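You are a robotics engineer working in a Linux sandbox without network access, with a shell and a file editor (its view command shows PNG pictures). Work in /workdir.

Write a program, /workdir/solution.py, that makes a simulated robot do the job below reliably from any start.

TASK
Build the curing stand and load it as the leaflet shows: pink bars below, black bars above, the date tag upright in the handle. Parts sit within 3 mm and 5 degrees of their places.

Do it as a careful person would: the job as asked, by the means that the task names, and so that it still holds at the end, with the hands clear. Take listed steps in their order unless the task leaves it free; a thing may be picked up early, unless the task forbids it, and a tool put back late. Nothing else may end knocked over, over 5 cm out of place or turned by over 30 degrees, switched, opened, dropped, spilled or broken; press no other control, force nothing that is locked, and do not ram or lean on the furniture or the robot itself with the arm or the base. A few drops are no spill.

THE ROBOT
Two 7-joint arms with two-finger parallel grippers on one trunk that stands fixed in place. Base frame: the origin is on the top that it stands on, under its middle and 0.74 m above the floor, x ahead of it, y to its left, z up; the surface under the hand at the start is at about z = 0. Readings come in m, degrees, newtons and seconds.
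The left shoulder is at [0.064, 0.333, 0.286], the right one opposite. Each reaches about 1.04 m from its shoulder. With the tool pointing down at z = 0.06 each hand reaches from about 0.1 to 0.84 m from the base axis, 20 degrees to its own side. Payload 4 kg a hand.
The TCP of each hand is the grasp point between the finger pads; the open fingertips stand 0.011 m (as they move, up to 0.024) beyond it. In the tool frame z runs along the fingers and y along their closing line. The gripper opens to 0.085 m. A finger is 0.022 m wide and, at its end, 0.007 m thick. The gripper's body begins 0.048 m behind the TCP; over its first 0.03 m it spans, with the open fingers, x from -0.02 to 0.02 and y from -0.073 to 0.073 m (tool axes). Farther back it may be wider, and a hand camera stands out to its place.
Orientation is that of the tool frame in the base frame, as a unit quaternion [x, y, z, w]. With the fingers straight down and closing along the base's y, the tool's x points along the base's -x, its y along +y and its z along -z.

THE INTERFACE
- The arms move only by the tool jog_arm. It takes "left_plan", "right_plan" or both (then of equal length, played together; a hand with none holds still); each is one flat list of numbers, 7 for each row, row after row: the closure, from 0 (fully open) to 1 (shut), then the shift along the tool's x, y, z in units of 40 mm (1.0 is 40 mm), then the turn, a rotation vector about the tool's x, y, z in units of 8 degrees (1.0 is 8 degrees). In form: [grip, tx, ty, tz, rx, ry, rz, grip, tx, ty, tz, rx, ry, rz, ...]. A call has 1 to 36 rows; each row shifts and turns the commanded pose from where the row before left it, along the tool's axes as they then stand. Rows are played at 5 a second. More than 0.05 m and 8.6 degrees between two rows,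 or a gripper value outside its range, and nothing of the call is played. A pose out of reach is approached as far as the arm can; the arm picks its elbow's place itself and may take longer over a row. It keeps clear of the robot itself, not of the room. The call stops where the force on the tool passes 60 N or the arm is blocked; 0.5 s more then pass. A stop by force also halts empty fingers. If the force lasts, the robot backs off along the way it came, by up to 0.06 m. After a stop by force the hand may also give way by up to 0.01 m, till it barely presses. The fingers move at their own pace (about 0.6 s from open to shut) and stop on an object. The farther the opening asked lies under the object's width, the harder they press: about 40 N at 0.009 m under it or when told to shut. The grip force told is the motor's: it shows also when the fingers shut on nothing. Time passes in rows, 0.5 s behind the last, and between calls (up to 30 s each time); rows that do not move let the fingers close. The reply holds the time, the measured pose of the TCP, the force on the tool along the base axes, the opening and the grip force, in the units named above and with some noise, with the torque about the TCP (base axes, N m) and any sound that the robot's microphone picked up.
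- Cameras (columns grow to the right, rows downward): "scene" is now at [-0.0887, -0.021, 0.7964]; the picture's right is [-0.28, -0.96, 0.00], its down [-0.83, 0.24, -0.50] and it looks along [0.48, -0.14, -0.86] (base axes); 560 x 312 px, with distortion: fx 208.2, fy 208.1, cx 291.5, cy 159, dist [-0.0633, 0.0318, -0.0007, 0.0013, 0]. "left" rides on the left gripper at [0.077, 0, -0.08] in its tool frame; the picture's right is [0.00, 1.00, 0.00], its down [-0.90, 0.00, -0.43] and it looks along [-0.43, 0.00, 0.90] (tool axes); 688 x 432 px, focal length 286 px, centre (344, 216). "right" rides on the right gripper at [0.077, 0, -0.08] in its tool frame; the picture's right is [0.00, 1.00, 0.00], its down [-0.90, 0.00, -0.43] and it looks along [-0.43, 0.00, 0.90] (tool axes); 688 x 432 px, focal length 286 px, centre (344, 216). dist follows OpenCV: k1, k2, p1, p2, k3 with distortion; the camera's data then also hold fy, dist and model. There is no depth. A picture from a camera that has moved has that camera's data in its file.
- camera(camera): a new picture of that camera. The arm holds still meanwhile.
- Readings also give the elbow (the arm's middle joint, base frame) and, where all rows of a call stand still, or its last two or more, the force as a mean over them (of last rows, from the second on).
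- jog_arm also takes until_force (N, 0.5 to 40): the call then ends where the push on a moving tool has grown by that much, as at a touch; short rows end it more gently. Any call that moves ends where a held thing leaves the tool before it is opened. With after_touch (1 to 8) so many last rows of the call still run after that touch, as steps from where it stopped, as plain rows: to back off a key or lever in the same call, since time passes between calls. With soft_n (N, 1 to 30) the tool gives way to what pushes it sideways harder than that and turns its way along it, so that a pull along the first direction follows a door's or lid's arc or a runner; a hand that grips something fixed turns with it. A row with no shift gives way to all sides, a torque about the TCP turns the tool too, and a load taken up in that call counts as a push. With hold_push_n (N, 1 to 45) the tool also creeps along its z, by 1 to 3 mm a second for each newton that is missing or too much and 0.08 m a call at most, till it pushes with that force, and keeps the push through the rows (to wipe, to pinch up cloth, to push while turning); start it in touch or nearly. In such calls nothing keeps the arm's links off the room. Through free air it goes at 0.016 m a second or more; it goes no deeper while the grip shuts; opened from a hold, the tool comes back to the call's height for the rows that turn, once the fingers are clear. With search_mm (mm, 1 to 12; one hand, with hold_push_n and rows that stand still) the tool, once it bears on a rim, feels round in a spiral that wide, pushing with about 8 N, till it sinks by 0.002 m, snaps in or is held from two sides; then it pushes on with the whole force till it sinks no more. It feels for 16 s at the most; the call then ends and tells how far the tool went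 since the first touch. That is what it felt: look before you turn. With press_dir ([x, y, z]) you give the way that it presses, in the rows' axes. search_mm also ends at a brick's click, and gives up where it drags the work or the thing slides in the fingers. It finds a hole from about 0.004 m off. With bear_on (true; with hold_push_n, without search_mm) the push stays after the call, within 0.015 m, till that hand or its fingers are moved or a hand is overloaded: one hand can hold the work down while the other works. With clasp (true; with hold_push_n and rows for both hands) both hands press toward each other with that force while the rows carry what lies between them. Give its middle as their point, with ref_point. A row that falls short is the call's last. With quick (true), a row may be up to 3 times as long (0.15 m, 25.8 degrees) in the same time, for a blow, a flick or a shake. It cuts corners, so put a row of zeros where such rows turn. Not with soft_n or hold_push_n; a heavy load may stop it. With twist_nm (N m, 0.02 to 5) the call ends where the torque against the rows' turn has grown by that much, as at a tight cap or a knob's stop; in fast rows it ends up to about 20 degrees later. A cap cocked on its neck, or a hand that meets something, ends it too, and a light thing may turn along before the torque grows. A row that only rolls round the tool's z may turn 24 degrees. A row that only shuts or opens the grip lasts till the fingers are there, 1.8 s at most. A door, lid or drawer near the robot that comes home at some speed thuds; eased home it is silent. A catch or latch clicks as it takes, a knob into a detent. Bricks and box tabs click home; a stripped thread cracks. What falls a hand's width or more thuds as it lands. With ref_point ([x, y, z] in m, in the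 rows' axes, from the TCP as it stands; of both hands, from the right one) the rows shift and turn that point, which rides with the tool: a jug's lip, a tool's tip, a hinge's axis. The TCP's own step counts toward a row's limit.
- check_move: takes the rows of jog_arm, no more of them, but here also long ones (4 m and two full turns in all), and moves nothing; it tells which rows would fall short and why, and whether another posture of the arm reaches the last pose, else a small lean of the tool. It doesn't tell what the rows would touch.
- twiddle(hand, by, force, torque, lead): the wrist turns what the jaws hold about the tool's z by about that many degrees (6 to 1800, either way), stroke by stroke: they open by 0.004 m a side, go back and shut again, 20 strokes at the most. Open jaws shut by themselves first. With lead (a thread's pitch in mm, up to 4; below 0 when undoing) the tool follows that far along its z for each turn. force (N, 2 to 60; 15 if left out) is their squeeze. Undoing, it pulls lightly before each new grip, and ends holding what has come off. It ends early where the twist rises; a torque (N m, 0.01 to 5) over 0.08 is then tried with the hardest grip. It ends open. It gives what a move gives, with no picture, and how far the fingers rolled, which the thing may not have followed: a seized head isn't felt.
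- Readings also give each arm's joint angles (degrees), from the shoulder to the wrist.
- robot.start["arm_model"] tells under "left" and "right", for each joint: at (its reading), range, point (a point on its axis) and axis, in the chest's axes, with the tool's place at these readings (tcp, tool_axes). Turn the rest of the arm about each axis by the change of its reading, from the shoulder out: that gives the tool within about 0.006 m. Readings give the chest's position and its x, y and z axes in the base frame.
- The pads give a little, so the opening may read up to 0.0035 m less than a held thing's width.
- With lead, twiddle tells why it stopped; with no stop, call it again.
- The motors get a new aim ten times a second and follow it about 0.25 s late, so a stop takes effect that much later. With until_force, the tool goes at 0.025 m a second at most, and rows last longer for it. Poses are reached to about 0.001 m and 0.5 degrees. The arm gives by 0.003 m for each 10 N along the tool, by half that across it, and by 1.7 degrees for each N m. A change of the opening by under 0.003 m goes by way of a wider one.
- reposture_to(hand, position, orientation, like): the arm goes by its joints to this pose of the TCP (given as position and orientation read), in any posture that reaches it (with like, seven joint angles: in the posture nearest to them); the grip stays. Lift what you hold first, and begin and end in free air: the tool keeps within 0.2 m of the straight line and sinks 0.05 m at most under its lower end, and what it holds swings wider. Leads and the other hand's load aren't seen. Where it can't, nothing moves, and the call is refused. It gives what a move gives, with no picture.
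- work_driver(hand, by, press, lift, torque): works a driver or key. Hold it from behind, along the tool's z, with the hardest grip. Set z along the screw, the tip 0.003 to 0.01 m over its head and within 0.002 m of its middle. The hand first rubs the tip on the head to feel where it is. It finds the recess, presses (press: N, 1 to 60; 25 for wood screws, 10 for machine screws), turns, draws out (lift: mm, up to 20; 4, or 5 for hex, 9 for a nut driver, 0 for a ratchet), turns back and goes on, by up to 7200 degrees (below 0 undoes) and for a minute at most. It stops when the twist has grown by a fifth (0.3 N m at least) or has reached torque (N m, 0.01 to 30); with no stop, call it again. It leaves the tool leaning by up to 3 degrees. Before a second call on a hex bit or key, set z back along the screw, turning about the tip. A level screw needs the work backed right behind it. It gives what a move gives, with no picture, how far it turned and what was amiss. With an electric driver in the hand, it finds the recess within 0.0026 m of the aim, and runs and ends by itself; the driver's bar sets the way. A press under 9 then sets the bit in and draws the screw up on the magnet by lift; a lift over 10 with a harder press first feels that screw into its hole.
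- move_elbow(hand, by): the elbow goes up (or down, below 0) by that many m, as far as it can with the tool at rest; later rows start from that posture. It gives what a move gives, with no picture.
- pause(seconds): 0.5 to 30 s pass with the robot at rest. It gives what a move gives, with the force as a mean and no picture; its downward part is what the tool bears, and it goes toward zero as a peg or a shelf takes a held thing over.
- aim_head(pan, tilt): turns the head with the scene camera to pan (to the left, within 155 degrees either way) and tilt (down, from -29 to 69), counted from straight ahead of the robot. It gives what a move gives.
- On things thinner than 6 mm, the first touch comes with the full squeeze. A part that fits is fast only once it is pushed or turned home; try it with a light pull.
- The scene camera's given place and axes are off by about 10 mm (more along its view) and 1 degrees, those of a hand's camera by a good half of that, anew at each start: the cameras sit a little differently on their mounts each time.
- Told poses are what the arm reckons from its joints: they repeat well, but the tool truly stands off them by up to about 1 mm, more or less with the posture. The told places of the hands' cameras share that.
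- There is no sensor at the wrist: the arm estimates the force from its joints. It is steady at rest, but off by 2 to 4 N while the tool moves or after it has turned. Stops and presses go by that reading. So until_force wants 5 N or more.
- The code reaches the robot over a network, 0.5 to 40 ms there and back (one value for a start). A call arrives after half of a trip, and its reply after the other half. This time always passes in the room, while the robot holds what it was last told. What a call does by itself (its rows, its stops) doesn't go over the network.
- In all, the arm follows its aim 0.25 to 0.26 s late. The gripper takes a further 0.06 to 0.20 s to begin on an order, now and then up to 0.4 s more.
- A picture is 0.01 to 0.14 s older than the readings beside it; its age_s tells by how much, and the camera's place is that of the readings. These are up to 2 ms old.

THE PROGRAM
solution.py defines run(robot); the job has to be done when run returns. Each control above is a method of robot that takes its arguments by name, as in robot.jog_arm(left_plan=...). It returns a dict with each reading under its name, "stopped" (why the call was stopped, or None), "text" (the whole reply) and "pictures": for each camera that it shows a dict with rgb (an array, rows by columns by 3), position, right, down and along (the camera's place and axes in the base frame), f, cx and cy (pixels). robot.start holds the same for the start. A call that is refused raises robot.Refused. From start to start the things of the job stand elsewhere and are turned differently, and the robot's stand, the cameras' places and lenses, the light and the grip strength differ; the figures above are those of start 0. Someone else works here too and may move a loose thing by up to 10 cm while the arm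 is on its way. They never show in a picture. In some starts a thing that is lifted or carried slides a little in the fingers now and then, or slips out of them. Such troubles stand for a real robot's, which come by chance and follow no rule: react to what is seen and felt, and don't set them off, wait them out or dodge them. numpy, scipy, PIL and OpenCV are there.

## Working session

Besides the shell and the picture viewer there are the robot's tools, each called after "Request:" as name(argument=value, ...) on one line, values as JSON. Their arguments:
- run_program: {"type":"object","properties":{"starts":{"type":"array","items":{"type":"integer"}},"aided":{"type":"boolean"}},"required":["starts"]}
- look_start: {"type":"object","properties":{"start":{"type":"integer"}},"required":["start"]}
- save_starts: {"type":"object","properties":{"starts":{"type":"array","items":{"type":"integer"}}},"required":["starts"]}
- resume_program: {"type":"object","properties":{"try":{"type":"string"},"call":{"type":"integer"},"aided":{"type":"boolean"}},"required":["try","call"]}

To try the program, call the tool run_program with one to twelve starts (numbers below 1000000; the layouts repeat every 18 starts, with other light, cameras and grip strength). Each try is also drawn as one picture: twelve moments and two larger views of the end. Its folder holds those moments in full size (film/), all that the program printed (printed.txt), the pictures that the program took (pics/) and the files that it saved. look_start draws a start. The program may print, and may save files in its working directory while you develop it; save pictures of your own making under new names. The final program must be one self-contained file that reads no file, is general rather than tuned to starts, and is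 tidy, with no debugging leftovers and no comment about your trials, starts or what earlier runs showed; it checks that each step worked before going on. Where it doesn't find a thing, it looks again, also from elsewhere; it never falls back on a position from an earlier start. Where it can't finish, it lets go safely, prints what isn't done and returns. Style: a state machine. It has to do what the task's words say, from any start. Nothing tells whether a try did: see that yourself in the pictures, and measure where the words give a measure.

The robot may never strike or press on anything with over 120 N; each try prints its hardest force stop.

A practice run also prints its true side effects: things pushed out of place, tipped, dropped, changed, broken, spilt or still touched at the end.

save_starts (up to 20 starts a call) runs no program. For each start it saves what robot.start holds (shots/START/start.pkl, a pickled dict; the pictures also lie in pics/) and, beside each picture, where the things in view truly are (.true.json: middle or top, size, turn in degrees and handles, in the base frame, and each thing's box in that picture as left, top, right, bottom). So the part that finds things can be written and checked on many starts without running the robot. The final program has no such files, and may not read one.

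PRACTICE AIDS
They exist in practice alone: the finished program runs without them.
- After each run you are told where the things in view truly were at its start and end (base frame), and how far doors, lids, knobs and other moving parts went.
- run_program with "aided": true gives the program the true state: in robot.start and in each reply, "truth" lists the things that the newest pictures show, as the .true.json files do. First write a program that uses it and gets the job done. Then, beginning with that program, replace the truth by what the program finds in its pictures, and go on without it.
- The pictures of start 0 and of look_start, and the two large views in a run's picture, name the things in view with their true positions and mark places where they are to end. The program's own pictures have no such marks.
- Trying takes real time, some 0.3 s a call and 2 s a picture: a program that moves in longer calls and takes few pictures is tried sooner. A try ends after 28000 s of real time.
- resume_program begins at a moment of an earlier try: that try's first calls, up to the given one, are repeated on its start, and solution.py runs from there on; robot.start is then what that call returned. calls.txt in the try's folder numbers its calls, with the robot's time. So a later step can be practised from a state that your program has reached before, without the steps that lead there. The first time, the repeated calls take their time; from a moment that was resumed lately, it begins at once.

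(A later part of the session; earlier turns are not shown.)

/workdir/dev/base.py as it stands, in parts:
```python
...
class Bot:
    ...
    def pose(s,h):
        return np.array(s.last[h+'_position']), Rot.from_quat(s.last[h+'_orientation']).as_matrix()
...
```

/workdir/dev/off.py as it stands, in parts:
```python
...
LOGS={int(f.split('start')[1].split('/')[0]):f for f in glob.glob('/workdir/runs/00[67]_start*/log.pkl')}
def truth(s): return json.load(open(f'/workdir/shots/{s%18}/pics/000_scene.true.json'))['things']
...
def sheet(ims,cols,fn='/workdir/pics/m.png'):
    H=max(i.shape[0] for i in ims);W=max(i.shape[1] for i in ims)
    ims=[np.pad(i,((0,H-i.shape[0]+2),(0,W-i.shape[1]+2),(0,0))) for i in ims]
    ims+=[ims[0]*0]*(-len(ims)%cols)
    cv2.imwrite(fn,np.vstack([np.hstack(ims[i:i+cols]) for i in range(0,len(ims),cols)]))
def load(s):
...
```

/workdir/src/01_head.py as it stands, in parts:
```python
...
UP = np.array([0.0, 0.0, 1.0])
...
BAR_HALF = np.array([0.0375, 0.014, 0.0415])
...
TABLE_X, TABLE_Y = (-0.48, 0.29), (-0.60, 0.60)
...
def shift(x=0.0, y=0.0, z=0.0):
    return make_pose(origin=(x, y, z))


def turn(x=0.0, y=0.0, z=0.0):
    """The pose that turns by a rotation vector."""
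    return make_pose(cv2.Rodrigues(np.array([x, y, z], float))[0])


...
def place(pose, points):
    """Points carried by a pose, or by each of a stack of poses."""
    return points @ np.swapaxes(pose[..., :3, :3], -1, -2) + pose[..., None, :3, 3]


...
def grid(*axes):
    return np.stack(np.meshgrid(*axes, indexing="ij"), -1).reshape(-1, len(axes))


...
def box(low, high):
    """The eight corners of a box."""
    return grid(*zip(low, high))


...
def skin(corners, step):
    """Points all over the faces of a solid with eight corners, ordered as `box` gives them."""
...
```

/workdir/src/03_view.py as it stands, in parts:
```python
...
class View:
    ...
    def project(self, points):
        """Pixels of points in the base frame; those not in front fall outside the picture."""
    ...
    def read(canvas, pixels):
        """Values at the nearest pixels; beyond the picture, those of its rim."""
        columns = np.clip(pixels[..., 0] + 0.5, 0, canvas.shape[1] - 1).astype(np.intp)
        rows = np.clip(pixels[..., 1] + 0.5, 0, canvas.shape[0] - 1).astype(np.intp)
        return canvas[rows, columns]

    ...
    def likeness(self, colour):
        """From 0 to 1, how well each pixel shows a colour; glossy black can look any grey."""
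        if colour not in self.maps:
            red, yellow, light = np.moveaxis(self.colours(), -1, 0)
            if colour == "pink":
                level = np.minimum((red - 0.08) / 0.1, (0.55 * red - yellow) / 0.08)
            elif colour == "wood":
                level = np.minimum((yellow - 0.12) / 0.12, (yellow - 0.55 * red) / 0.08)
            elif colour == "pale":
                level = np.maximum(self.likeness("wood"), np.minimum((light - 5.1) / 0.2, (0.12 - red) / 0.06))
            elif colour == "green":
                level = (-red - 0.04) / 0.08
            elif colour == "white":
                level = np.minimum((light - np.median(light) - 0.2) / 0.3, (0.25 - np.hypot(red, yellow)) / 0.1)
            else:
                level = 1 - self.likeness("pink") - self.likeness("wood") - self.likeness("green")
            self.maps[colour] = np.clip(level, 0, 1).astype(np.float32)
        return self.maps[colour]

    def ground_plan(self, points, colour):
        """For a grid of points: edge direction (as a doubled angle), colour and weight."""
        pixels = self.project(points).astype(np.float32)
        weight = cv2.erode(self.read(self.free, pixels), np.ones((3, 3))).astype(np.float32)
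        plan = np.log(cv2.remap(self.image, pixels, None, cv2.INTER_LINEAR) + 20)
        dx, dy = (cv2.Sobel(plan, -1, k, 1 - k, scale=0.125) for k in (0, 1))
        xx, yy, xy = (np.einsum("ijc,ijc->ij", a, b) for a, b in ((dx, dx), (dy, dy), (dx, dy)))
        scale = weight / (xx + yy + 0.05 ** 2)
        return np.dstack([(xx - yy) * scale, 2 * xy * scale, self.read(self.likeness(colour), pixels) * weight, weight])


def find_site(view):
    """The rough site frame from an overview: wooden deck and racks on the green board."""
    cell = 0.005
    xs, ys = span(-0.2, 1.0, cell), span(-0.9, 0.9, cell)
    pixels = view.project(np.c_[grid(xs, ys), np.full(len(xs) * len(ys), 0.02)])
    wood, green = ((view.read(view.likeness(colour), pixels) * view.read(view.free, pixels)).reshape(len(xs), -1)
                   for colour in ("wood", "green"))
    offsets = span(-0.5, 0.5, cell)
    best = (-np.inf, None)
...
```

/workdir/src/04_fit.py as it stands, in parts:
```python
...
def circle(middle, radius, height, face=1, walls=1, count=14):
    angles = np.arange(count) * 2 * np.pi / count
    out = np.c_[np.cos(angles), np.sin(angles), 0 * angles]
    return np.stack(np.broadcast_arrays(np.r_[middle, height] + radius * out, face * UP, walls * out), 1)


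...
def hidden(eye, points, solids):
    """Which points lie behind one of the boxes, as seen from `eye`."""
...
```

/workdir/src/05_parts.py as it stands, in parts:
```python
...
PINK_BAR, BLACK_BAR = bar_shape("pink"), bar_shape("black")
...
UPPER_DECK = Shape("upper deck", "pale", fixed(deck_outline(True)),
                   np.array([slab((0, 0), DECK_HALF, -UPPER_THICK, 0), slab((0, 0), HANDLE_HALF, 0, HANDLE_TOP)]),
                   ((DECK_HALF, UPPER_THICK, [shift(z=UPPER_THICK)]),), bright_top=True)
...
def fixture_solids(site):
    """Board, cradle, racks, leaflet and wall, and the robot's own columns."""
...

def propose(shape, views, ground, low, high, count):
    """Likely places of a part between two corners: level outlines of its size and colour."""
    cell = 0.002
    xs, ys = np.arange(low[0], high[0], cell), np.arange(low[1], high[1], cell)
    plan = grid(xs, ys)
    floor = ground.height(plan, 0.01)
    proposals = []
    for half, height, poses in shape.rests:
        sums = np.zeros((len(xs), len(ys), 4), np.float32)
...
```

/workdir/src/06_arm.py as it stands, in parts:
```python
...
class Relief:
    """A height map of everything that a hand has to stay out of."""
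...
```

View /workdir/pics/m.png

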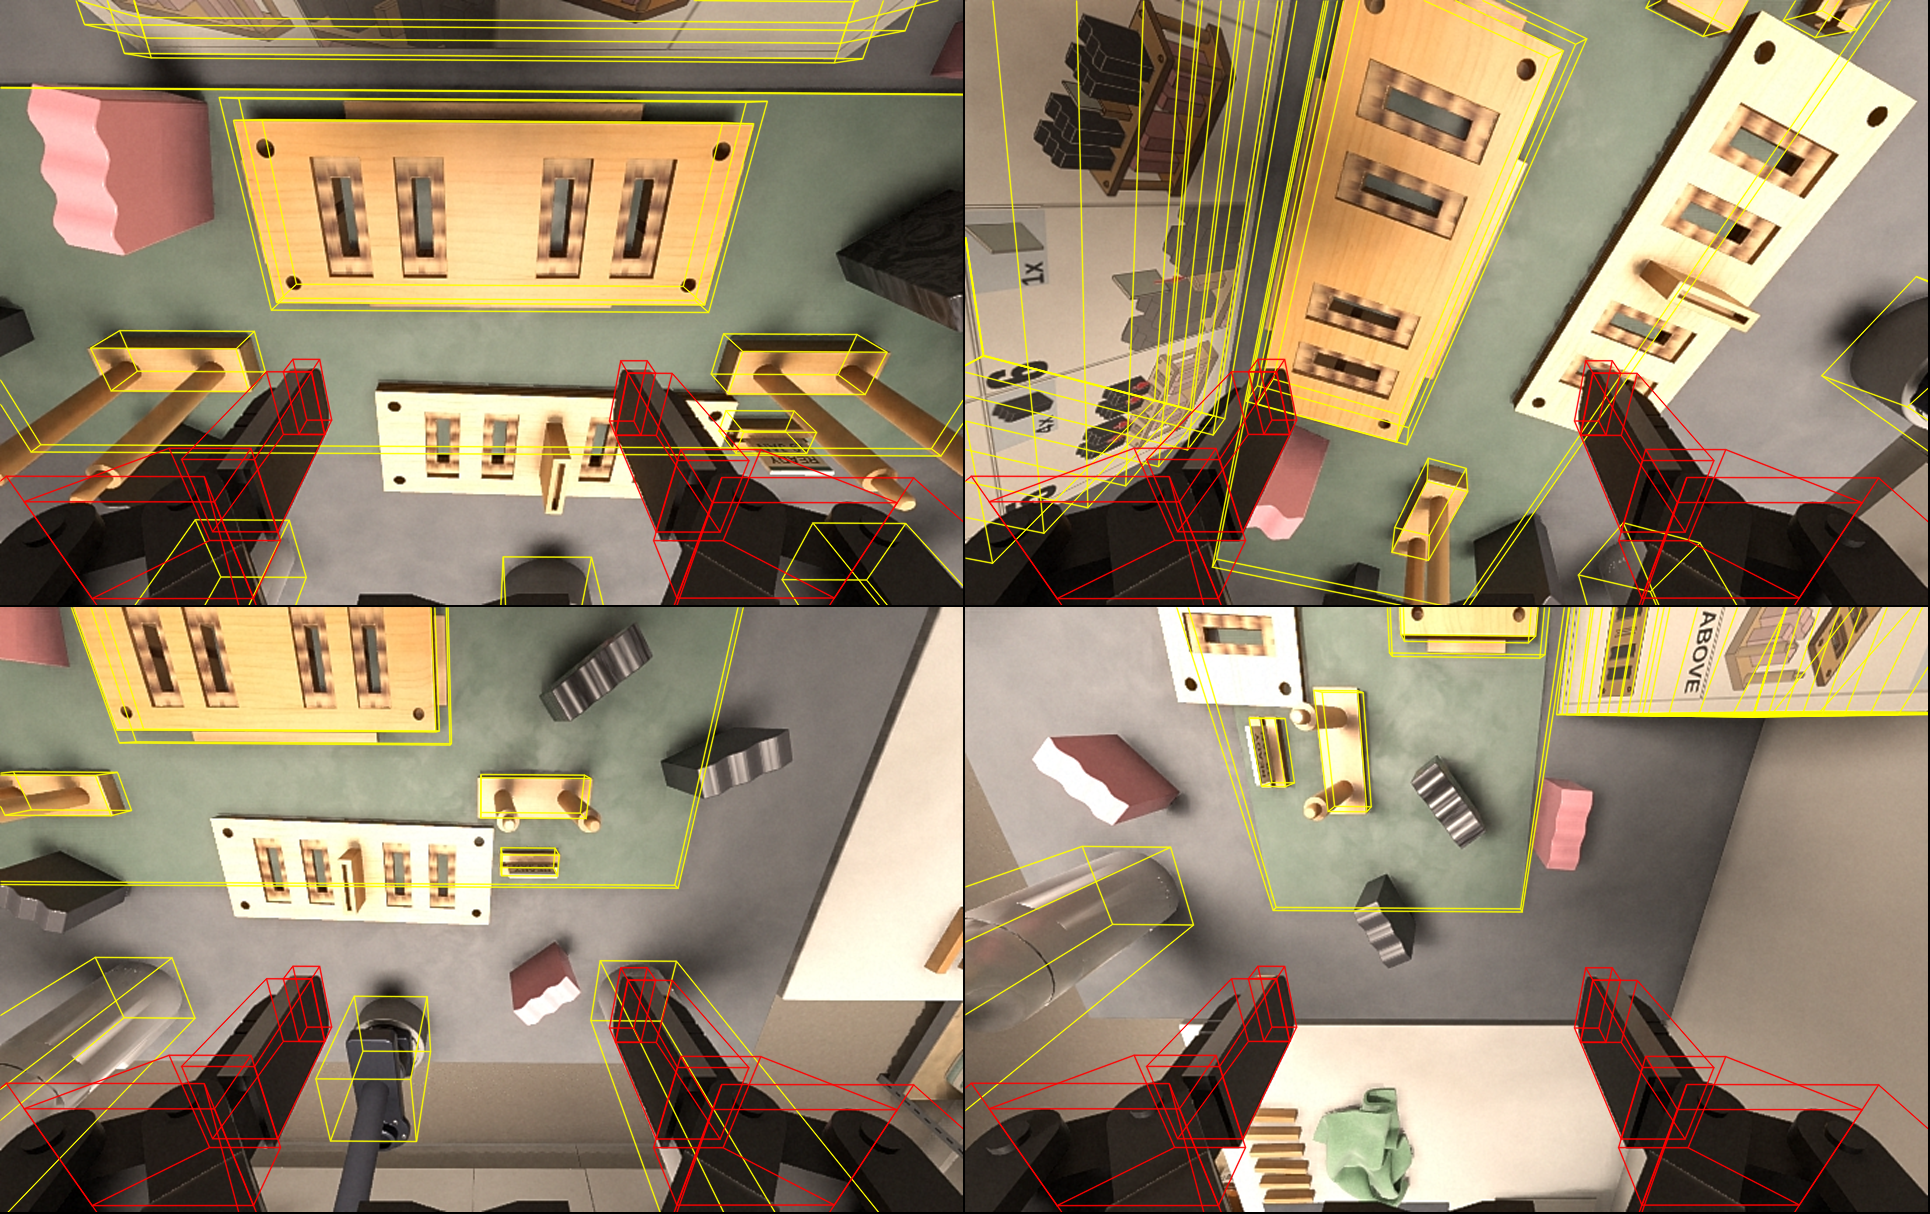

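```bash
cd /workdir && cat >> src/05_parts.py <<'EOF'
def colour_share(shape, pose, views, solids):
    """How much of a part's visible inside has its colour."""
    points = place(pose, skin(0.7 * shape.solids[0] + 0.3 * shape.solids[0].mean(0), 0.012))
    shares = []
    for view in views:
        pixels = view.project(points)
        seen = (view.read(view.free, pixels) > 0) & ~hidden(view.pose[:3, 3], points, solids)
        shares.append(view.read(view.likeness(shape.colour), pixels[seen]))
    shares = np.concatenate(shares)
    return shares.mean() if len(shares) else 0.0


def facing(views, point, count=6):
    """The nearest of the views that have a point in the picture."""
    views = [view for view in views if view.read(view.free, view.project(point))]
    return sorted(views, key=lambda view: norm(view.pose[:3, 3] - point))[:count]


def measure(shape, guesses, spread, views, solids):
    """The best fit from several guesses, its support lessened where the colour is amiss."""
    views = facing(views, guesses[0][:3, 3])
    if not views:
        return Fit(guesses[0])
    found = max((fit(shape, guess, spread, views, solids) for guess in guesses), key=lambda found: found.support)
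    found.support *= min(1.0, colour_share(shape, found.pose, views, solids) / 0.6)
    return found


EOF
cat > dev/t_det.py <<'EOF'
exec(open('/workdir/dev/off.py').read())
NM={'rose soap':PINK_BAR,'charcoal soap':BLACK_BAR,'upper deck':UPPER_DECK}
for s in (sorted(LOGS) if len(sys.argv)<2 else map(int,sys.argv[1:])):
    fr,V=load(s);site=fr[0];fx=fixture_solids(site);ground=Relief(fx[:2])
    c=place(site,box((TABLE_X[0],TABLE_Y[0],0),(TABLE_X[1],TABLE_Y[1],0)))
    SV=[v for v in V if v.tag[1]=='s']
    for nm,sh in NM.items():
        T=[t for t in truth(s) if t['name']==nm]
        t0=time.time();P=propose(sh,SV,ground,c.min(0),c.max(0),8 if sh is not UPPER_DECK else 3);t1=time.time()
        out=[]
        for sc,G in P:
            f=measure(sh,G,(0.005,0.005,0.004,0.06,0.06,0.1),SV,fx)
            cen=f.pose[:3,3] if sh is not UPPER_DECK else place(f.pose,np.array([[0,0,0.014]]))[0]
            d=min(norm(cen-t['centre']) for t in T)
            out.append((f.support,sc,d,np.degrees(np.arccos(f.pose[2,2]))))
        out.sort(reverse=True)
        print(s,nm[0],'%.1f %.1f'%(t1-t0,time.time()-t1),' '.join('%.2f/%.2f/%.0f/%.0f'%(a,b,1000*d,t) for a,b,d,t in out[:7]))
EOF
python3 dev/t_det.py
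```

```text
0 r 1.0 2.3 0.79/0.12/1/0 0.79/0.38/1/0 0.78/0.50/1/90 0.76/0.38/1/0 0.27/0.09/37/179 0.26/0.07/40/2 0.26/0.11/29/1
0 c 0.7 1.8 0.79/0.27/1/1 0.73/0.25/1/0 0.35/0.20/32/90 0.34/0.24/281/91 0.33/0.25/260/1 0.32/0.29/193/180 0.28/0.27/330/2
0 u 1.0 0.4 0.81/0.55/1/1 0.35/0.47/163/4 0.30/0.46/163/2
2 r 0.9 2.3 0.80/0.30/1/0 0.79/0.39/1/0 0.77/0.32/1/11 0.70/0.47/1/89 0.36/0.06/178/90 0.35/0.10/27/1 0.34/0.14/38/91
2 c 0.6 1.8 0.75/0.23/1/0 0.69/0.25/1/0 0.38/0.25/330/179 0.28/0.28/438/179 0.27/0.26/285/1 0.26/0.17/28/90 0.26/0.26/292/90
2 u 0.9 0.4 0.77/0.44/2/1 0.29/0.45/208/1 0.27/0.30/213/3
3 r 0.9 2.3 0.82/0.39/1/0 0.81/0.26/1/0 0.80/0.38/1/0 0.72/0.30/1/0 0.37/0.12/38/91 0.27/0.12/33/89 0.22/0.14/28/90
3 c 0.6 1.3 0.64/0.29/1/89 0.35/0.25/293/178 0.32/0.22/100/90 0.32/0.32/180/1 0.31/0.25/150/90 0.30/0.20/403/92 0.27/0.23/419/179
3 u 0.9 0.4 0.80/0.52/1/3 0.28/0.46/235/1 0.26/0.49/237/1
7 r 0.9 2.3 0.81/0.34/1/0 0.79/0.38/1/1 0.73/0.08/0/0 0.33/0.07/25/1 0.23/0.09/26/90 0.21/0.16/29/3 0.18/0.06/29/90
7 c 0.6 2.0 0.63/0.31/1/89 0.51/0.31/126/0 0.48/0.37/153/0 0.33/0.25/227/179 0.31/0.29/317/1 0.29/0.29/300/91 0.28/0.30/284/1
7 u 0.8 0.4 0.79/0.42/1/1 0.60/0.46/204/0 0.38/0.27/50/1
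8 r 0.9 2.6 0.78/0.40/0/0 0.75/0.28/0/0 0.72/0.38/1/0 0.65/0.22/0/0 0.31/0.10/38/90 0.29/0.16/29/90 0.25/0.08/29/1
8 c 0.6 1.7 0.36/0.17/333/90 0.31/0.23/166/91 0.30/0.21/341/91 0.29/0.27/221/2 0.28/0.23/250/90 0.28/0.21/30/90 0.27/0.31/384/0
8 u 0.8 0.4 0.74/0.47/1/3 0.50/0.48/241/1 0.26/0.47/243/1
10 r 0.8 1.9 0.80/0.40/0/0 0.78/0.40/1/0 0.77/0.25/1/0 0.76/0.32/1/0 0.28/0.08/28/0 0.26/0.14/32/88 0.26/0.20/34/91
10 c 0.6 1.3 0.74/0.24/1/0 0.67/0.27/0/89 0.33/0.19/144/90 0.31/0.24/437/89 0.30/0.28/231/0 0.29/0.17/243/92 0.27/0.24/172/176
10 u 0.8 0.3 0.80/0.54/0/5 0.61/0.47/265/0 0.33/0.48/266/3
11 r 0.8 2.4 0.79/0.41/1/0 0.77/0.42/1/0 0.74/0.23/1/0 0.67/0.22/1/0 0.40/0.11/28/0 0.37/0.19/28/1 0.32/0.13/34/90
11 c 0.5 1.3 0.74/0.36/1/90 0.73/0.28/2/93 0.71/0.26/2/1 0.41/0.15/181/90 0.37/0.28/237/1 0.37/0.26/345/1 0.36/0.28/260/1
11 u 0.7 0.4 0.79/0.50/0/4 0.32/0.45/233/1 0.00/0.47/231/0
12 r 0.7 2.0 0.80/0.36/0/0 0.78/0.28/1/0 0.76/0.33/1/1 0.69/0.09/1/0 0.34/0.17/32/88 0.32/0.11/27/2 0.27/0.07/28/90
12 c 0.5 1.2 0.79/0.25/0/0 0.34/0.28/305/1 0.33/0.26/364/176 0.32/0.27/137/0 0.26/0.28/372/0 0.26/0.18/88/91 0.23/0.20/122/90
12 u 0.7 0.4 0.81/0.45/0/0 0.61/0.45/190/0 0.27/0.27/212/2
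15 r 0.7 1.8 0.82/0.26/1/0 0.81/0.37/2/0 0.81/0.30/1/0 0.33/0.12/33/91 0.31/0.13/28/1 0.30/0.14/28/0 0.27/0.16/30/88
15 c 0.5 1.3 0.38/0.26/309/174 0.35/0.25/409/89 0.34/0.25/259/0 0.33/0.29/246/1 0.31/0.30/415/90 0.29/0.25/310/91 0.27/0.17/342/89
15 u 0.7 0.3 0.83/0.43/1/0 0.33/0.45/215/4 0.32/0.22/70/1
16 r 0.7 1.8 0.80/0.40/1/0 0.77/0.37/1/0 0.76/0.37/0/0 0.71/0.30/1/0 0.27/0.07/27/1 0.25/0.08/26/91 0.23/0.10/29/90
16 c 0.5 1.3 0.70/0.35/1/90 0.65/0.35/3/90 0.43/0.27/192/90 0.34/0.23/317/179 0.31/0.22/188/179 0.31/0.28/226/179 0.28/0.25/507/180
16 u 0.7 0.3 0.79/0.56/1/0 0.59/0.50/138/0 0.37/0.35/50/1
```

```bash
cd /workdir && python3 - <<'EOF'
s=open('/workdir/src/05_parts.py').read()
i=s.index('def propose(');j=s.index('def colour_share')
s=s[:i]+'''def propose(shape, views, ground, low, high):
    """Likely poses of a part between two corners, best first: level outlines of its size and colour."""
    cell = 0.002
    xs, ys = np.arange(low[0], high[0], cell), np.arange(low[1], high[1], cell)
    floor = np.c_[grid(xs, ys), ground.height(grid(xs, ys), 0.01)].reshape(len(xs), -1, 3)
    proposals = []
    for half, height, poses in shape.rests:
        edges = sum(view.edge_plan(floor + height * UP) for view in views)
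        edges = cv2.GaussianBlur(edges, (0, 0), 1.2)[::2, ::2]
        cosine, sine = np.moveaxis(edges[..., :2] / (edges[..., 2:] + 0.15), -1, 0)
        colours = sum(view.colour_plan(floor[::2, ::2] + min(height, 0.025) * UP, shape.colour) for view in views)
        colour = colours[..., 0] / (colours[..., 1] + 0.15)
        reach = int(norm(half) / cell / 2) + 2
        offsets = 2 * cell * np.arange(-reach, reach + 1)
        yaws = np.arange(0, np.pi / (2 if half[0] == half[1] else 1), 0.005 / max(half))
        scores = []
        for yaw in yaws:
            local = (grid(offsets, offsets) @ turn(z=yaw)[:2, :2]).reshape(len(offsets), -1, 2)
            within = np.abs(local) < half
            score = cv2.filter2D(colour, -1, within.all(-1) / within.all(-1).sum())
            aligned = np.cos(2 * yaw) * cosine + np.sin(2 * yaw) * sine
            for axis, side in product((0, 1), (1, -1)):
                line = np.exp(-0.5 * ((local[..., axis] - side * half[axis]) / 0.0025) ** 2) * within[..., 1 - axis]
                response = cv2.filter2D(aligned, -1, (1 - 2 * axis) * line / line.sum())
                score *= (np.maximum(response, 0) + 0.02) ** (0.5 * half[1 - axis] / sum(half))
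            scores.append(score)
        best, turns = np.max(scores, 0), np.argmax(scores, 0)
        best *= floor[::2, ::2, 2] < 0.16
        for row, column in zip(*np.nonzero((best == cv2.dilate(best, np.ones((7, 7)))) & (best > 0.02))):
            base = shift(*floor[2 * row, 2 * column]) @ turn(z=yaws[turns[row, column]])
            proposals.append((best[row, column], [base @ pose for pose in poses]))
    return sorted(proposals, key=lambda proposal: -proposal[0])


'''+s[j:]
open('/workdir/src/05_parts.py','w').write(s)
s=open('/workdir/src/03_view.py').read()
i=s.index('    def ground_plan(');j=s.index('def find_site')
s=s[:i]+'''    def edge_plan(self, points):
        """For a level grid of points: the edges' direction as a doubled angle, and a weight."""
        pixels = self.project(points).astype(np.float32)
        weight = cv2.erode(self.read(self.free, pixels), np.ones((3, 3))).astype(np.float32)
        plan = np.log(cv2.remap(self.image, pixels, None, cv2.INTER_LINEAR) + 20)
        dx, dy = (cv2.Sobel(plan, -1, k, 1 - k, scale=0.125) for k in (0, 1))
        xx, yy, xy = (np.einsum("ijc,ijc->ij", a, b) for a, b in ((dx, dx), (dy, dy), (dx, dy)))
        scale = weight / (xx + yy + 0.05 ** 2)
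        return np.dstack([(xx - yy) * scale, 2 * xy * scale, weight])

    def colour_plan(self, points, colour):
        """For a grid of points: how well each shows a colour, and a weight."""
        pixels = self.project(points)
        weight = self.read(self.free, pixels).astype(np.float32)
        return np.dstack([self.read(self.likeness(colour), pixels) * weight, weight])


'''+s[j:]
s=s.replace('''                level = 1 - self.likeness("pink") - self.likeness("wood") - self.likeness("green")
''','''                level = 1 - self.likeness("pink") - self.likeness("wood") - self.likeness("green")
                level *= np.clip(0.6 + 0.6 * (np.median(light) - light), 0.6, 1)
''')
open('/workdir/src/03_view.py','w').write(s)
EOF
cat > dev/t_det.py <<'EOF'
exec(open('/workdir/dev/off.py').read())
NM={'rose soap':PINK_BAR,'charcoal soap':BLACK_BAR,'upper deck':UPPER_DECK}
for s in (sorted(LOGS) if len(sys.argv)<2 else map(int,sys.argv[1:])):
    fr,V=load(s);site=fr[0];fx=fixture_solids(site);ground=Relief(fx[:1]);full=Relief(fx)
    c=place(site,box((TABLE_X[0],TABLE_Y[0],0),(TABLE_X[1],TABLE_Y[1],0)))
    SV=[v for v in V if v.tag[1]=='s']
    for nm,sh in NM.items():
        T=[t for t in truth(s) if t['name']==nm]
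        t0=time.time();P=propose(sh,SV,ground,c.min(0),c.max(0));t1=time.time()
        P=[p for p in P if full.height(p[1][0][:3,3])<0.015]
        out=[]
        for t in T:
            r=[k for k,(sc,G) in enumerate(P) if norm(G[0][:2,3]-t['centre'][:2])<0.012 and abs(G[0][2,3]-t['centre'][2])<0.025]
            if not r: out.append('MISS');continue
            f=measure(sh,P[r[0]][1],(0.005,0.005,0.004,0.06,0.06,0.1),SV,fx)
            cen=f.pose[:3,3] if sh is not UPPER_DECK else place(f.pose,np.array([[0,0,0.014]]))[0]
            out.append('#%d %.2f s%.2f d%.0f|'%(r[0],P[r[0]][0],f.support,1000*norm(cen-t['centre'])))
        print(s,nm[0],'%.1f'%(t1-t0),len(P),*out)
EOF
python3 dev/t_det.py
```

```text
0 r 1.0 14 #2 0.42 s0.79 d1| #1 0.47 s0.79 d1| #3 0.39 s0.76 d1| #0 0.51 s0.78 d1|
0 c 0.9 521 #1 0.21 s0.79 d1| #36 0.10 s0.67 d1| #11 0.14 s0.75 d1| #8 0.15 s0.73 d1|
0 u 1.4 54 #0 0.57 s0.81 d1|
2 r 1.1 24 #1 0.40 s0.79 d1| #2 0.37 s0.77 d1| #0 0.48 s0.70 d1| #3 0.34 s0.80 d2|
2 c 0.9 515 #1 0.21 s0.75 d1| #98 0.07 s0.60 d1| #5 0.18 s0.69 d1| #6 0.16 s0.66 d1|
2 u 1.4 68 #0 0.43 s0.77 d2|
3 r 1.2 13 #3 0.34 s0.81 d1| #1 0.44 s0.72 d1| #2 0.40 s0.82 d1| #0 0.45 s0.80 d1|
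3 c 0.9 519 #2 0.24 s0.65 d1| #53 0.09 s0.76 d1| #13 0.13 s0.69 d1| #12 0.14 s0.74 d1|
3 u 1.5 62 #0 0.54 s0.80 d1|
7 r 1.1 20 #1 0.38 s0.81 d1| #2 0.35 s0.73 d0| #3 0.26 s0.65 d1| #0 0.45 s0.79 d1|
7 c 0.8 537 #2 0.21 s0.63 d1| #96 0.07 s0.69 d1| #8 0.15 s0.64 d1| #11 0.14 s0.72 d1|
7 u 1.4 63 #0 0.42 s0.79 d1|
8 r 1.0 20 #0 0.43 s0.75 d0| #3 0.23 s0.65 d0| #2 0.39 s0.72 d1| #1 0.42 s0.78 d0|
8 c 0.8 544 #11 0.13 s0.70 d1| #7 0.16 s0.67 d0| MISS #28 0.11 s0.67 d1|
8 u 1.3 61 #0 0.48 s0.74 d1|
10 r 1.0 16 #3 0.33 s0.76 d1| #2 0.38 s0.77 d1| #0 0.43 s0.78 d1| #1 0.42 s0.80 d0|
10 c 0.8 520 #1 0.24 s0.67 d0| #50 0.09 s0.59 d0| #0 0.24 s0.74 d1| #29 0.11 s0.74 d1|
10 u 1.3 72 #0 0.55 s0.80 d0|
11 r 1.1 30 #3 0.27 s0.67 d1| #0 0.45 s0.79 d1| #1 0.44 s0.77 d1| #2 0.35 s0.74 d1|
11 c 0.9 550 #1 0.23 s0.73 d2| #2 0.20 s0.71 d2| #0 0.31 s0.74 d1| #22 0.11 s0.51 d1|
11 u 1.4 67 #0 0.51 s0.79 d0|
12 r 1.1 18 #3 0.28 s0.69 d1| #2 0.36 s0.78 d1| #1 0.38 s0.76 d1| #0 0.42 s0.80 d0|
12 c 0.9 581 MISS #24 0.10 s0.62 d1| #0 0.25 s0.79 d0| #5 0.16 s0.65 d2|
12 u 1.4 50 #0 0.43 s0.81 d0|
15 r 1.1 22 #2 0.31 s0.81 d1| #1 0.40 s0.81 d2| #3 0.30 s0.82 d1| #0 0.43 s0.78 d1|
15 c 0.9 554 #24 0.11 s0.70 d1| #44 0.09 s0.77 d1| MISS #23 0.11 s0.74 d2|
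15 u 1.4 84 #0 0.44 s0.83 d1|
16 r 1.0 21 #3 0.37 s0.71 d1| #1 0.43 s0.80 d1| #2 0.41 s0.77 d1| #0 0.44 s0.76 d0|
16 c 0.8 528 #50 0.09 s0.68 d1| #6 0.16 s0.67 d1| #0 0.30 s0.70 d1| #1 0.28 s0.65 d3|
16 u 1.4 51 #0 0.58 s0.79 d1|
```

```bash
cd /workdir && cat > dev/t_map.py <<'EOF'
exec(open('/workdir/dev/off.py').read())
ims=[]
for s in (8,12,15):
    fr,V=load(s);site=fr[0];fx=fixture_solids(site);ground=Relief(fx[:1])
    c=place(site,box((TABLE_X[0],TABLE_Y[0],0),(TABLE_X[1],TABLE_Y[1],0)))
    SV=[v for v in V if v.tag[1]=='s']
    xs,ys=np.arange(c[:,0].min(),c[:,0].max(),0.002),np.arange(c[:,1].min(),c[:,1].max(),0.002)
    floor=np.c_[grid(xs,ys),ground.height(grid(xs,ys),0.01)].reshape(len(xs),-1,3)
    col=sum(v.colour_plan(floor+0.025*UP,'black') for v in SV);col=col[...,0]/(col[...,1]+.15)
    e=cv2.GaussianBlur(sum(v.edge_plan(floor+0.0806*UP) for v in SV),(0,0),1.2);e=np.hypot(e[...,0],e[...,1])/(e[...,2]+.15)
    for v in SV: v.maps['dark']=np.clip((np.median(v.colours()[...,2])-v.colours()[...,2])/0.8,0,1)*np.clip(1-v.likeness('pink')-v.likeness('wood'),0,1)
    d=sum(v.colour_plan(floor+0.015*UP,'dark') for v in SV);d=d[...,0]/(d[...,1]+.15)
    for m in (col,e*2,d):
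        im=cv2.cvtColor((np.clip(m,0,1)*255).astype('u1'),cv2.COLOR_GRAY2BGR)
        for t in truth(s):
            if t['name']=='charcoal soap': cv2.circle(im,(int((t['centre'][1]-ys[0])/0.002),int((t['centre'][0]-xs[0])/0.002)),26,(0,0,255))
        ims.append(im[::-1,::-1])
sheet(ims,3)
EOF
python3 dev/t_map.py
```

```text
(no output)
```

View /workdir/pics/m.png

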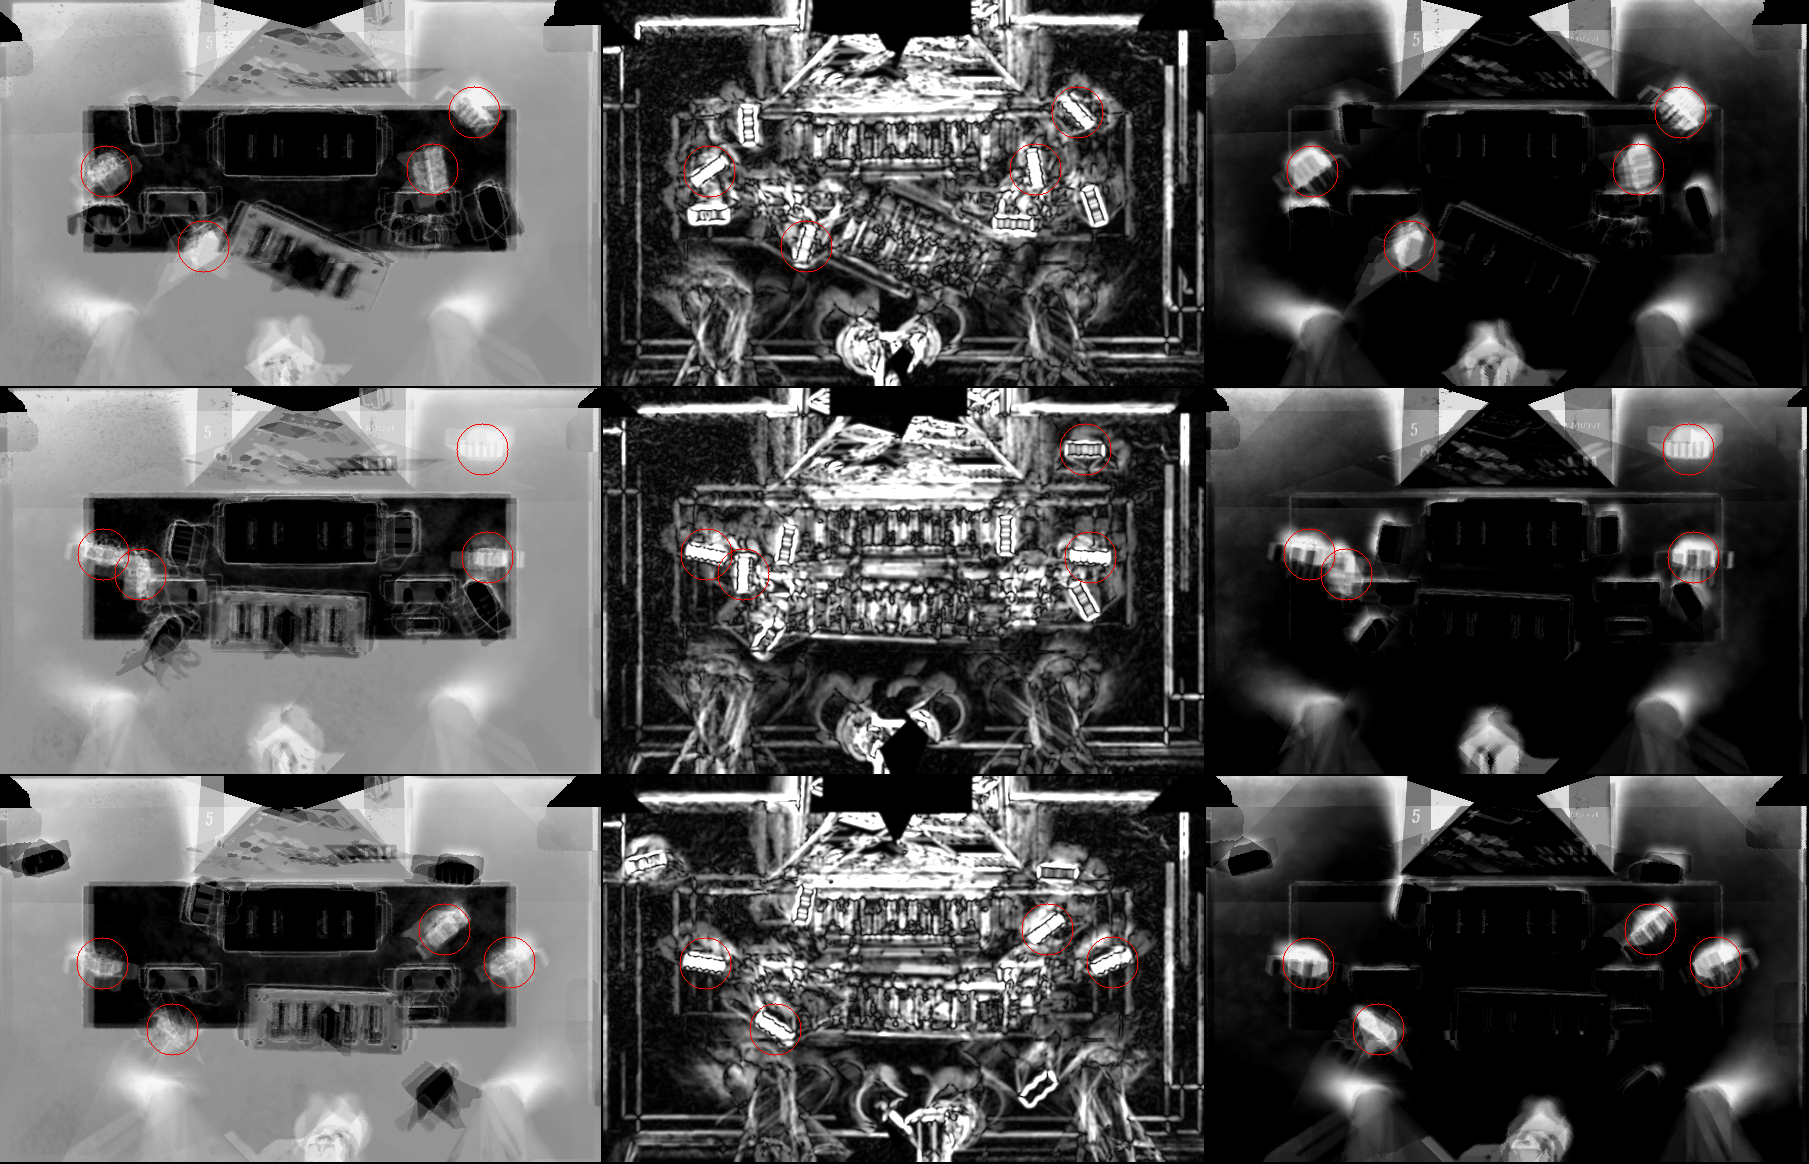

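```bash
cd /workdir && python3 - <<'EOF'
s=open('/workdir/src/05_parts.py').read()
a=s.index("            score = cv2.filter2D(colour");b=s.index("        best, turns")
s=s[:a]+'''            inside = within.all(-1) / within.all(-1).sum()
            aligned = np.cos(2 * yaw) * cosine + np.sin(2 * yaw) * sine
            outline = 1.0
            for axis, side in product((0, 1), (1, -1)):
                line = np.exp(-0.5 * ((local[..., axis] - side * half[axis]) / 0.0025) ** 2) * within[..., 1 - axis]
                response = cv2.filter2D(aligned, -1, (1 - 2 * axis) * line / line.sum())
                outline *= (np.maximum(response, 0) + 0.02) ** (0.5 * half[1 - axis] / sum(half))
            waves = np.maximum(cv2.filter2D(aligned, -1, inside), 0) if height > BAR_HALF[2] else 0
            scores.append((outline + 0.7 * waves) * cv2.filter2D(colour, -1, inside))
'''+s[b:]
open('/workdir/src/05_parts.py','w').write(s)
s=open('/workdir/src/03_view.py').read()
s=s.replace("np.clip(0.6 + 0.6 * (np.median(light) - light), 0.6, 1)","np.clip(0.45 + 0.7 * (np.median(light) - light), 0.45, 1)")
open('/workdir/src/03_view.py','w').write(s)
s=open('/workdir/src/05_parts.py').read()
s=s.replace("solids) / 0.6)","solids) / 0.4)")
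open('/workdir/src/05_parts.py','w').write(s)
EOF
python3 dev/t_det.py | grep -v " u "
```

```text
0 r 1.2 14 #0 0.53 s0.79 d1| #3 0.47 s0.79 d1| #2 0.48 s0.76 d1| #1 0.51 s0.78 d1|
0 c 1.1 399 #0 0.40 s0.79 d1| #3 0.28 s0.67 d1| #1 0.38 s0.75 d1| #2 0.28 s0.73 d1|
2 r 1.2 18 #0 0.53 s0.79 d1| #2 0.46 s0.77 d1| #1 0.48 s0.70 d1| #3 0.42 s0.80 d2|
2 c 1.0 374 #0 0.43 s0.75 d1| #8 0.18 s0.66 d1| #1 0.34 s0.69 d1| #2 0.32 s0.66 d1|
3 r 1.2 12 #2 0.48 s0.81 d1| #3 0.44 s0.72 d1| #0 0.52 s0.82 d1| #1 0.51 s0.80 d1|
3 c 1.0 389 #6 0.21 s0.65 d1| #3 0.29 s0.76 d1| #1 0.30 s0.69 d1| #0 0.38 s0.74 d1|
7 r 1.2 17 #0 0.57 s0.81 d1| #2 0.38 s0.73 d0| #3 0.26 s0.74 d1| #1 0.50 s0.79 d1|
7 c 1.0 427 #6 0.16 s0.63 d1| #4 0.20 s0.72 d1| #0 0.33 s0.64 d1| #1 0.30 s0.72 d1|
8 r 1.2 16 #0 0.52 s0.75 d0| #3 0.27 s0.74 d0| #2 0.49 s0.72 d1| #1 0.51 s0.78 d0|
8 c 1.0 398 #0 0.32 s0.70 d1| #1 0.29 s0.67 d0| #5 0.23 s0.68 d0| #3 0.26 s0.67 d1|
10 r 1.2 13 #2 0.48 s0.76 d1| #3 0.42 s0.77 d1| #0 0.54 s0.78 d1| #1 0.53 s0.80 d0|
10 c 0.9 408 #4 0.21 s0.67 d0| #2 0.23 s0.65 d0| #0 0.41 s0.74 d1| #1 0.29 s0.74 d1|
11 r 1.2 23 #3 0.33 s0.71 d1| #0 0.50 s0.79 d1| #1 0.48 s0.77 d1| #2 0.41 s0.74 d1|
11 c 0.9 401 #3 0.20 s0.73 d2| #0 0.37 s0.71 d2| #1 0.27 s0.74 d1| #2 0.23 s0.62 d1|
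12 r 1.2 16 #3 0.31 s0.69 d1| #1 0.47 s0.78 d1| #2 0.45 s0.76 d1| #0 0.49 s0.80 d0|
12 c 0.9 442 #2 0.29 s0.74 d0| #3 0.27 s0.62 d1| #0 0.35 s0.79 d0| #1 0.34 s0.65 d2|
15 r 1.2 16 #0 0.49 s0.81 d1| #1 0.46 s0.81 d2| #3 0.38 s0.82 d1| #2 0.43 s0.78 d1|
15 c 1.0 419 #2 0.29 s0.70 d1| #4 0.26 s0.77 d1| #0 0.33 s0.73 d1| #3 0.28 s0.74 d2|
16 r 1.2 17 #3 0.49 s0.71 d1| #1 0.53 s0.80 d1| #0 0.56 s0.77 d1| #2 0.50 s0.76 d0|
16 c 1.0 385 #1 0.29 s0.68 d1| #0 0.38 s0.67 d1| #2 0.27 s0.70 d1| #3 0.24 s0.65 d3|
```

```bash
cd /workdir && python3 - <<'EOF'
import pickle,numpy as np
np.set_printoptions(precision=2,suppress=True,linewidth=200)
for s in range(18):
    st=pickle.load(open(f'shots/{s}/start.pkl','rb'))
    print(s,*[np.array(st[k]) for k in ('left_position','right_position','left_orientation','right_orientation')])
m=st['arm_model']['left'];print(m['range'],m['at'])
print([k for k in st])
EOF
ls runs/007_start10/ runs/007_start10/film; tail -5 runs/007_start10/calls.txt
```

```text
0 [ 0.46 -0.04  0.36] [ 0.48 -0.61  0.28] [0. 1. 0. 0.] [0. 1. 0. 0.]
1 [0.42 0.19 0.34] [ 0.47 -0.28  0.36] [-0.  1.  0.  0.] [-0.  1.  0.  0.]
2 [0.44 0.15 0.35] [ 0.46 -0.29  0.35] [-0.  1.  0.  0.] [0. 1. 0. 0.]
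3 [0.43 0.18 0.26] [ 0.49 -0.24  0.29] [-0.  1.  0.  0.] [0. 1. 0. 0.]
4 [0.44 0.13 0.31] [ 0.48 -0.26  0.31] [-0.  1.  0.  0.] [0. 1. 0. 0.]
5 [0.37 0.07 0.34] [ 0.46 -0.29  0.28] [ 0.  1. -0.  0.] [0. 1. 0. 0.]
6 [ 0.46 -0.05  0.36] [ 0.46 -0.46  0.34] [ 0.  1. -0.  0.] [0. 1. 0. 0.]
7 [0.44 0.12 0.25] [ 0.52 -0.4   0.25] [-0.  1.  0.  0.] [-0.  1.  0.  0.]
8 [0.45 0.11 0.33] [ 0.52 -0.47  0.26] [0. 1. 0. 0.] [0. 1. 0. 0.]
9 [0.54 0.06 0.35] [ 0.47 -0.47  0.35] [0. 1. 0. 0.] [0. 1. 0. 0.]
10 [0.42 0.19 0.29] [ 0.43 -0.16  0.32] [0. 1. 0. 0.] [-0.  1.  0.  0.]
11 [0.36 0.11 0.35] [ 0.46 -0.29  0.32] [-0.  1.  0. -0.] [0. 1. 0. 0.]
12 [0.45 0.11 0.33] [ 0.4  -0.36  0.34] [0. 1. 0. 0.] [0. 1. 0. 0.]
13 [0.52 0.17 0.26] [ 0.48 -0.26  0.29] [0. 1. 0. 0.] [0. 1. 0. 0.]
14 [0.44 0.14 0.3 ] [ 0.48 -0.33  0.26] [-0.  1.  0.  0.] [0. 1. 0. 0.]
15 [0.49 0.23 0.26] [ 0.42 -0.18  0.32] [-0.  1.  0.  0.] [-0.  1.  0.  0.]
16 [0.54 0.06 0.29] [ 0.46 -0.29  0.27] [0. 1. 0. 0.] [0. 1. 0. 0.]
17 [0.47 0.27 0.31] [ 0.43 -0.16  0.28] [0. 1. 0. 0.] [ 0.  1. -0.  0.]
[[-175.0, 175.0], [-126.0, 126.0], [-175.0, 175.0], [2.0, 145.0], [-175.0, 175.0], [-117.0, 117.0], [-175.0, 175.0]] [-30.55, 25.12, -58.77, 86.64, 21.67, 80.45, 150.57]
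['stopped', 'text', 't', 'left_position', 'left_orientation', 'left_wrist_force', 'left_ft_torque', 'left_grip_width', 'left_grip_force', 'left_joint angles', 'left_elbow', 'right_position', 'right_orientation', 'right_wrist_force', 'right_ft_torque', 'right_grip_width', 'right_grip_force', 'right_joint angles', 'right_elbow', 'chest position', 'chest axes', 'head pan, tilt', 'pictures', 'arm_model']
runs/007_start10/:
calls.txt
film
film.png
log.pkl
pics
printed.txt
solution.py

runs/007_start10/film:
00_0s.png
01_6s.png
02_25s.png
03_26s.png
04_32s.png
05_38s.png
06_50s.png
07_56s.png
08_63s.png
09_69s.png
10_84s.png
11_84s.png
36 77.6 s jog_arm
37 77.6 s camera
38 80.9 s jog_arm
39 81.0 s camera
40 84.1 s jog_arm
```

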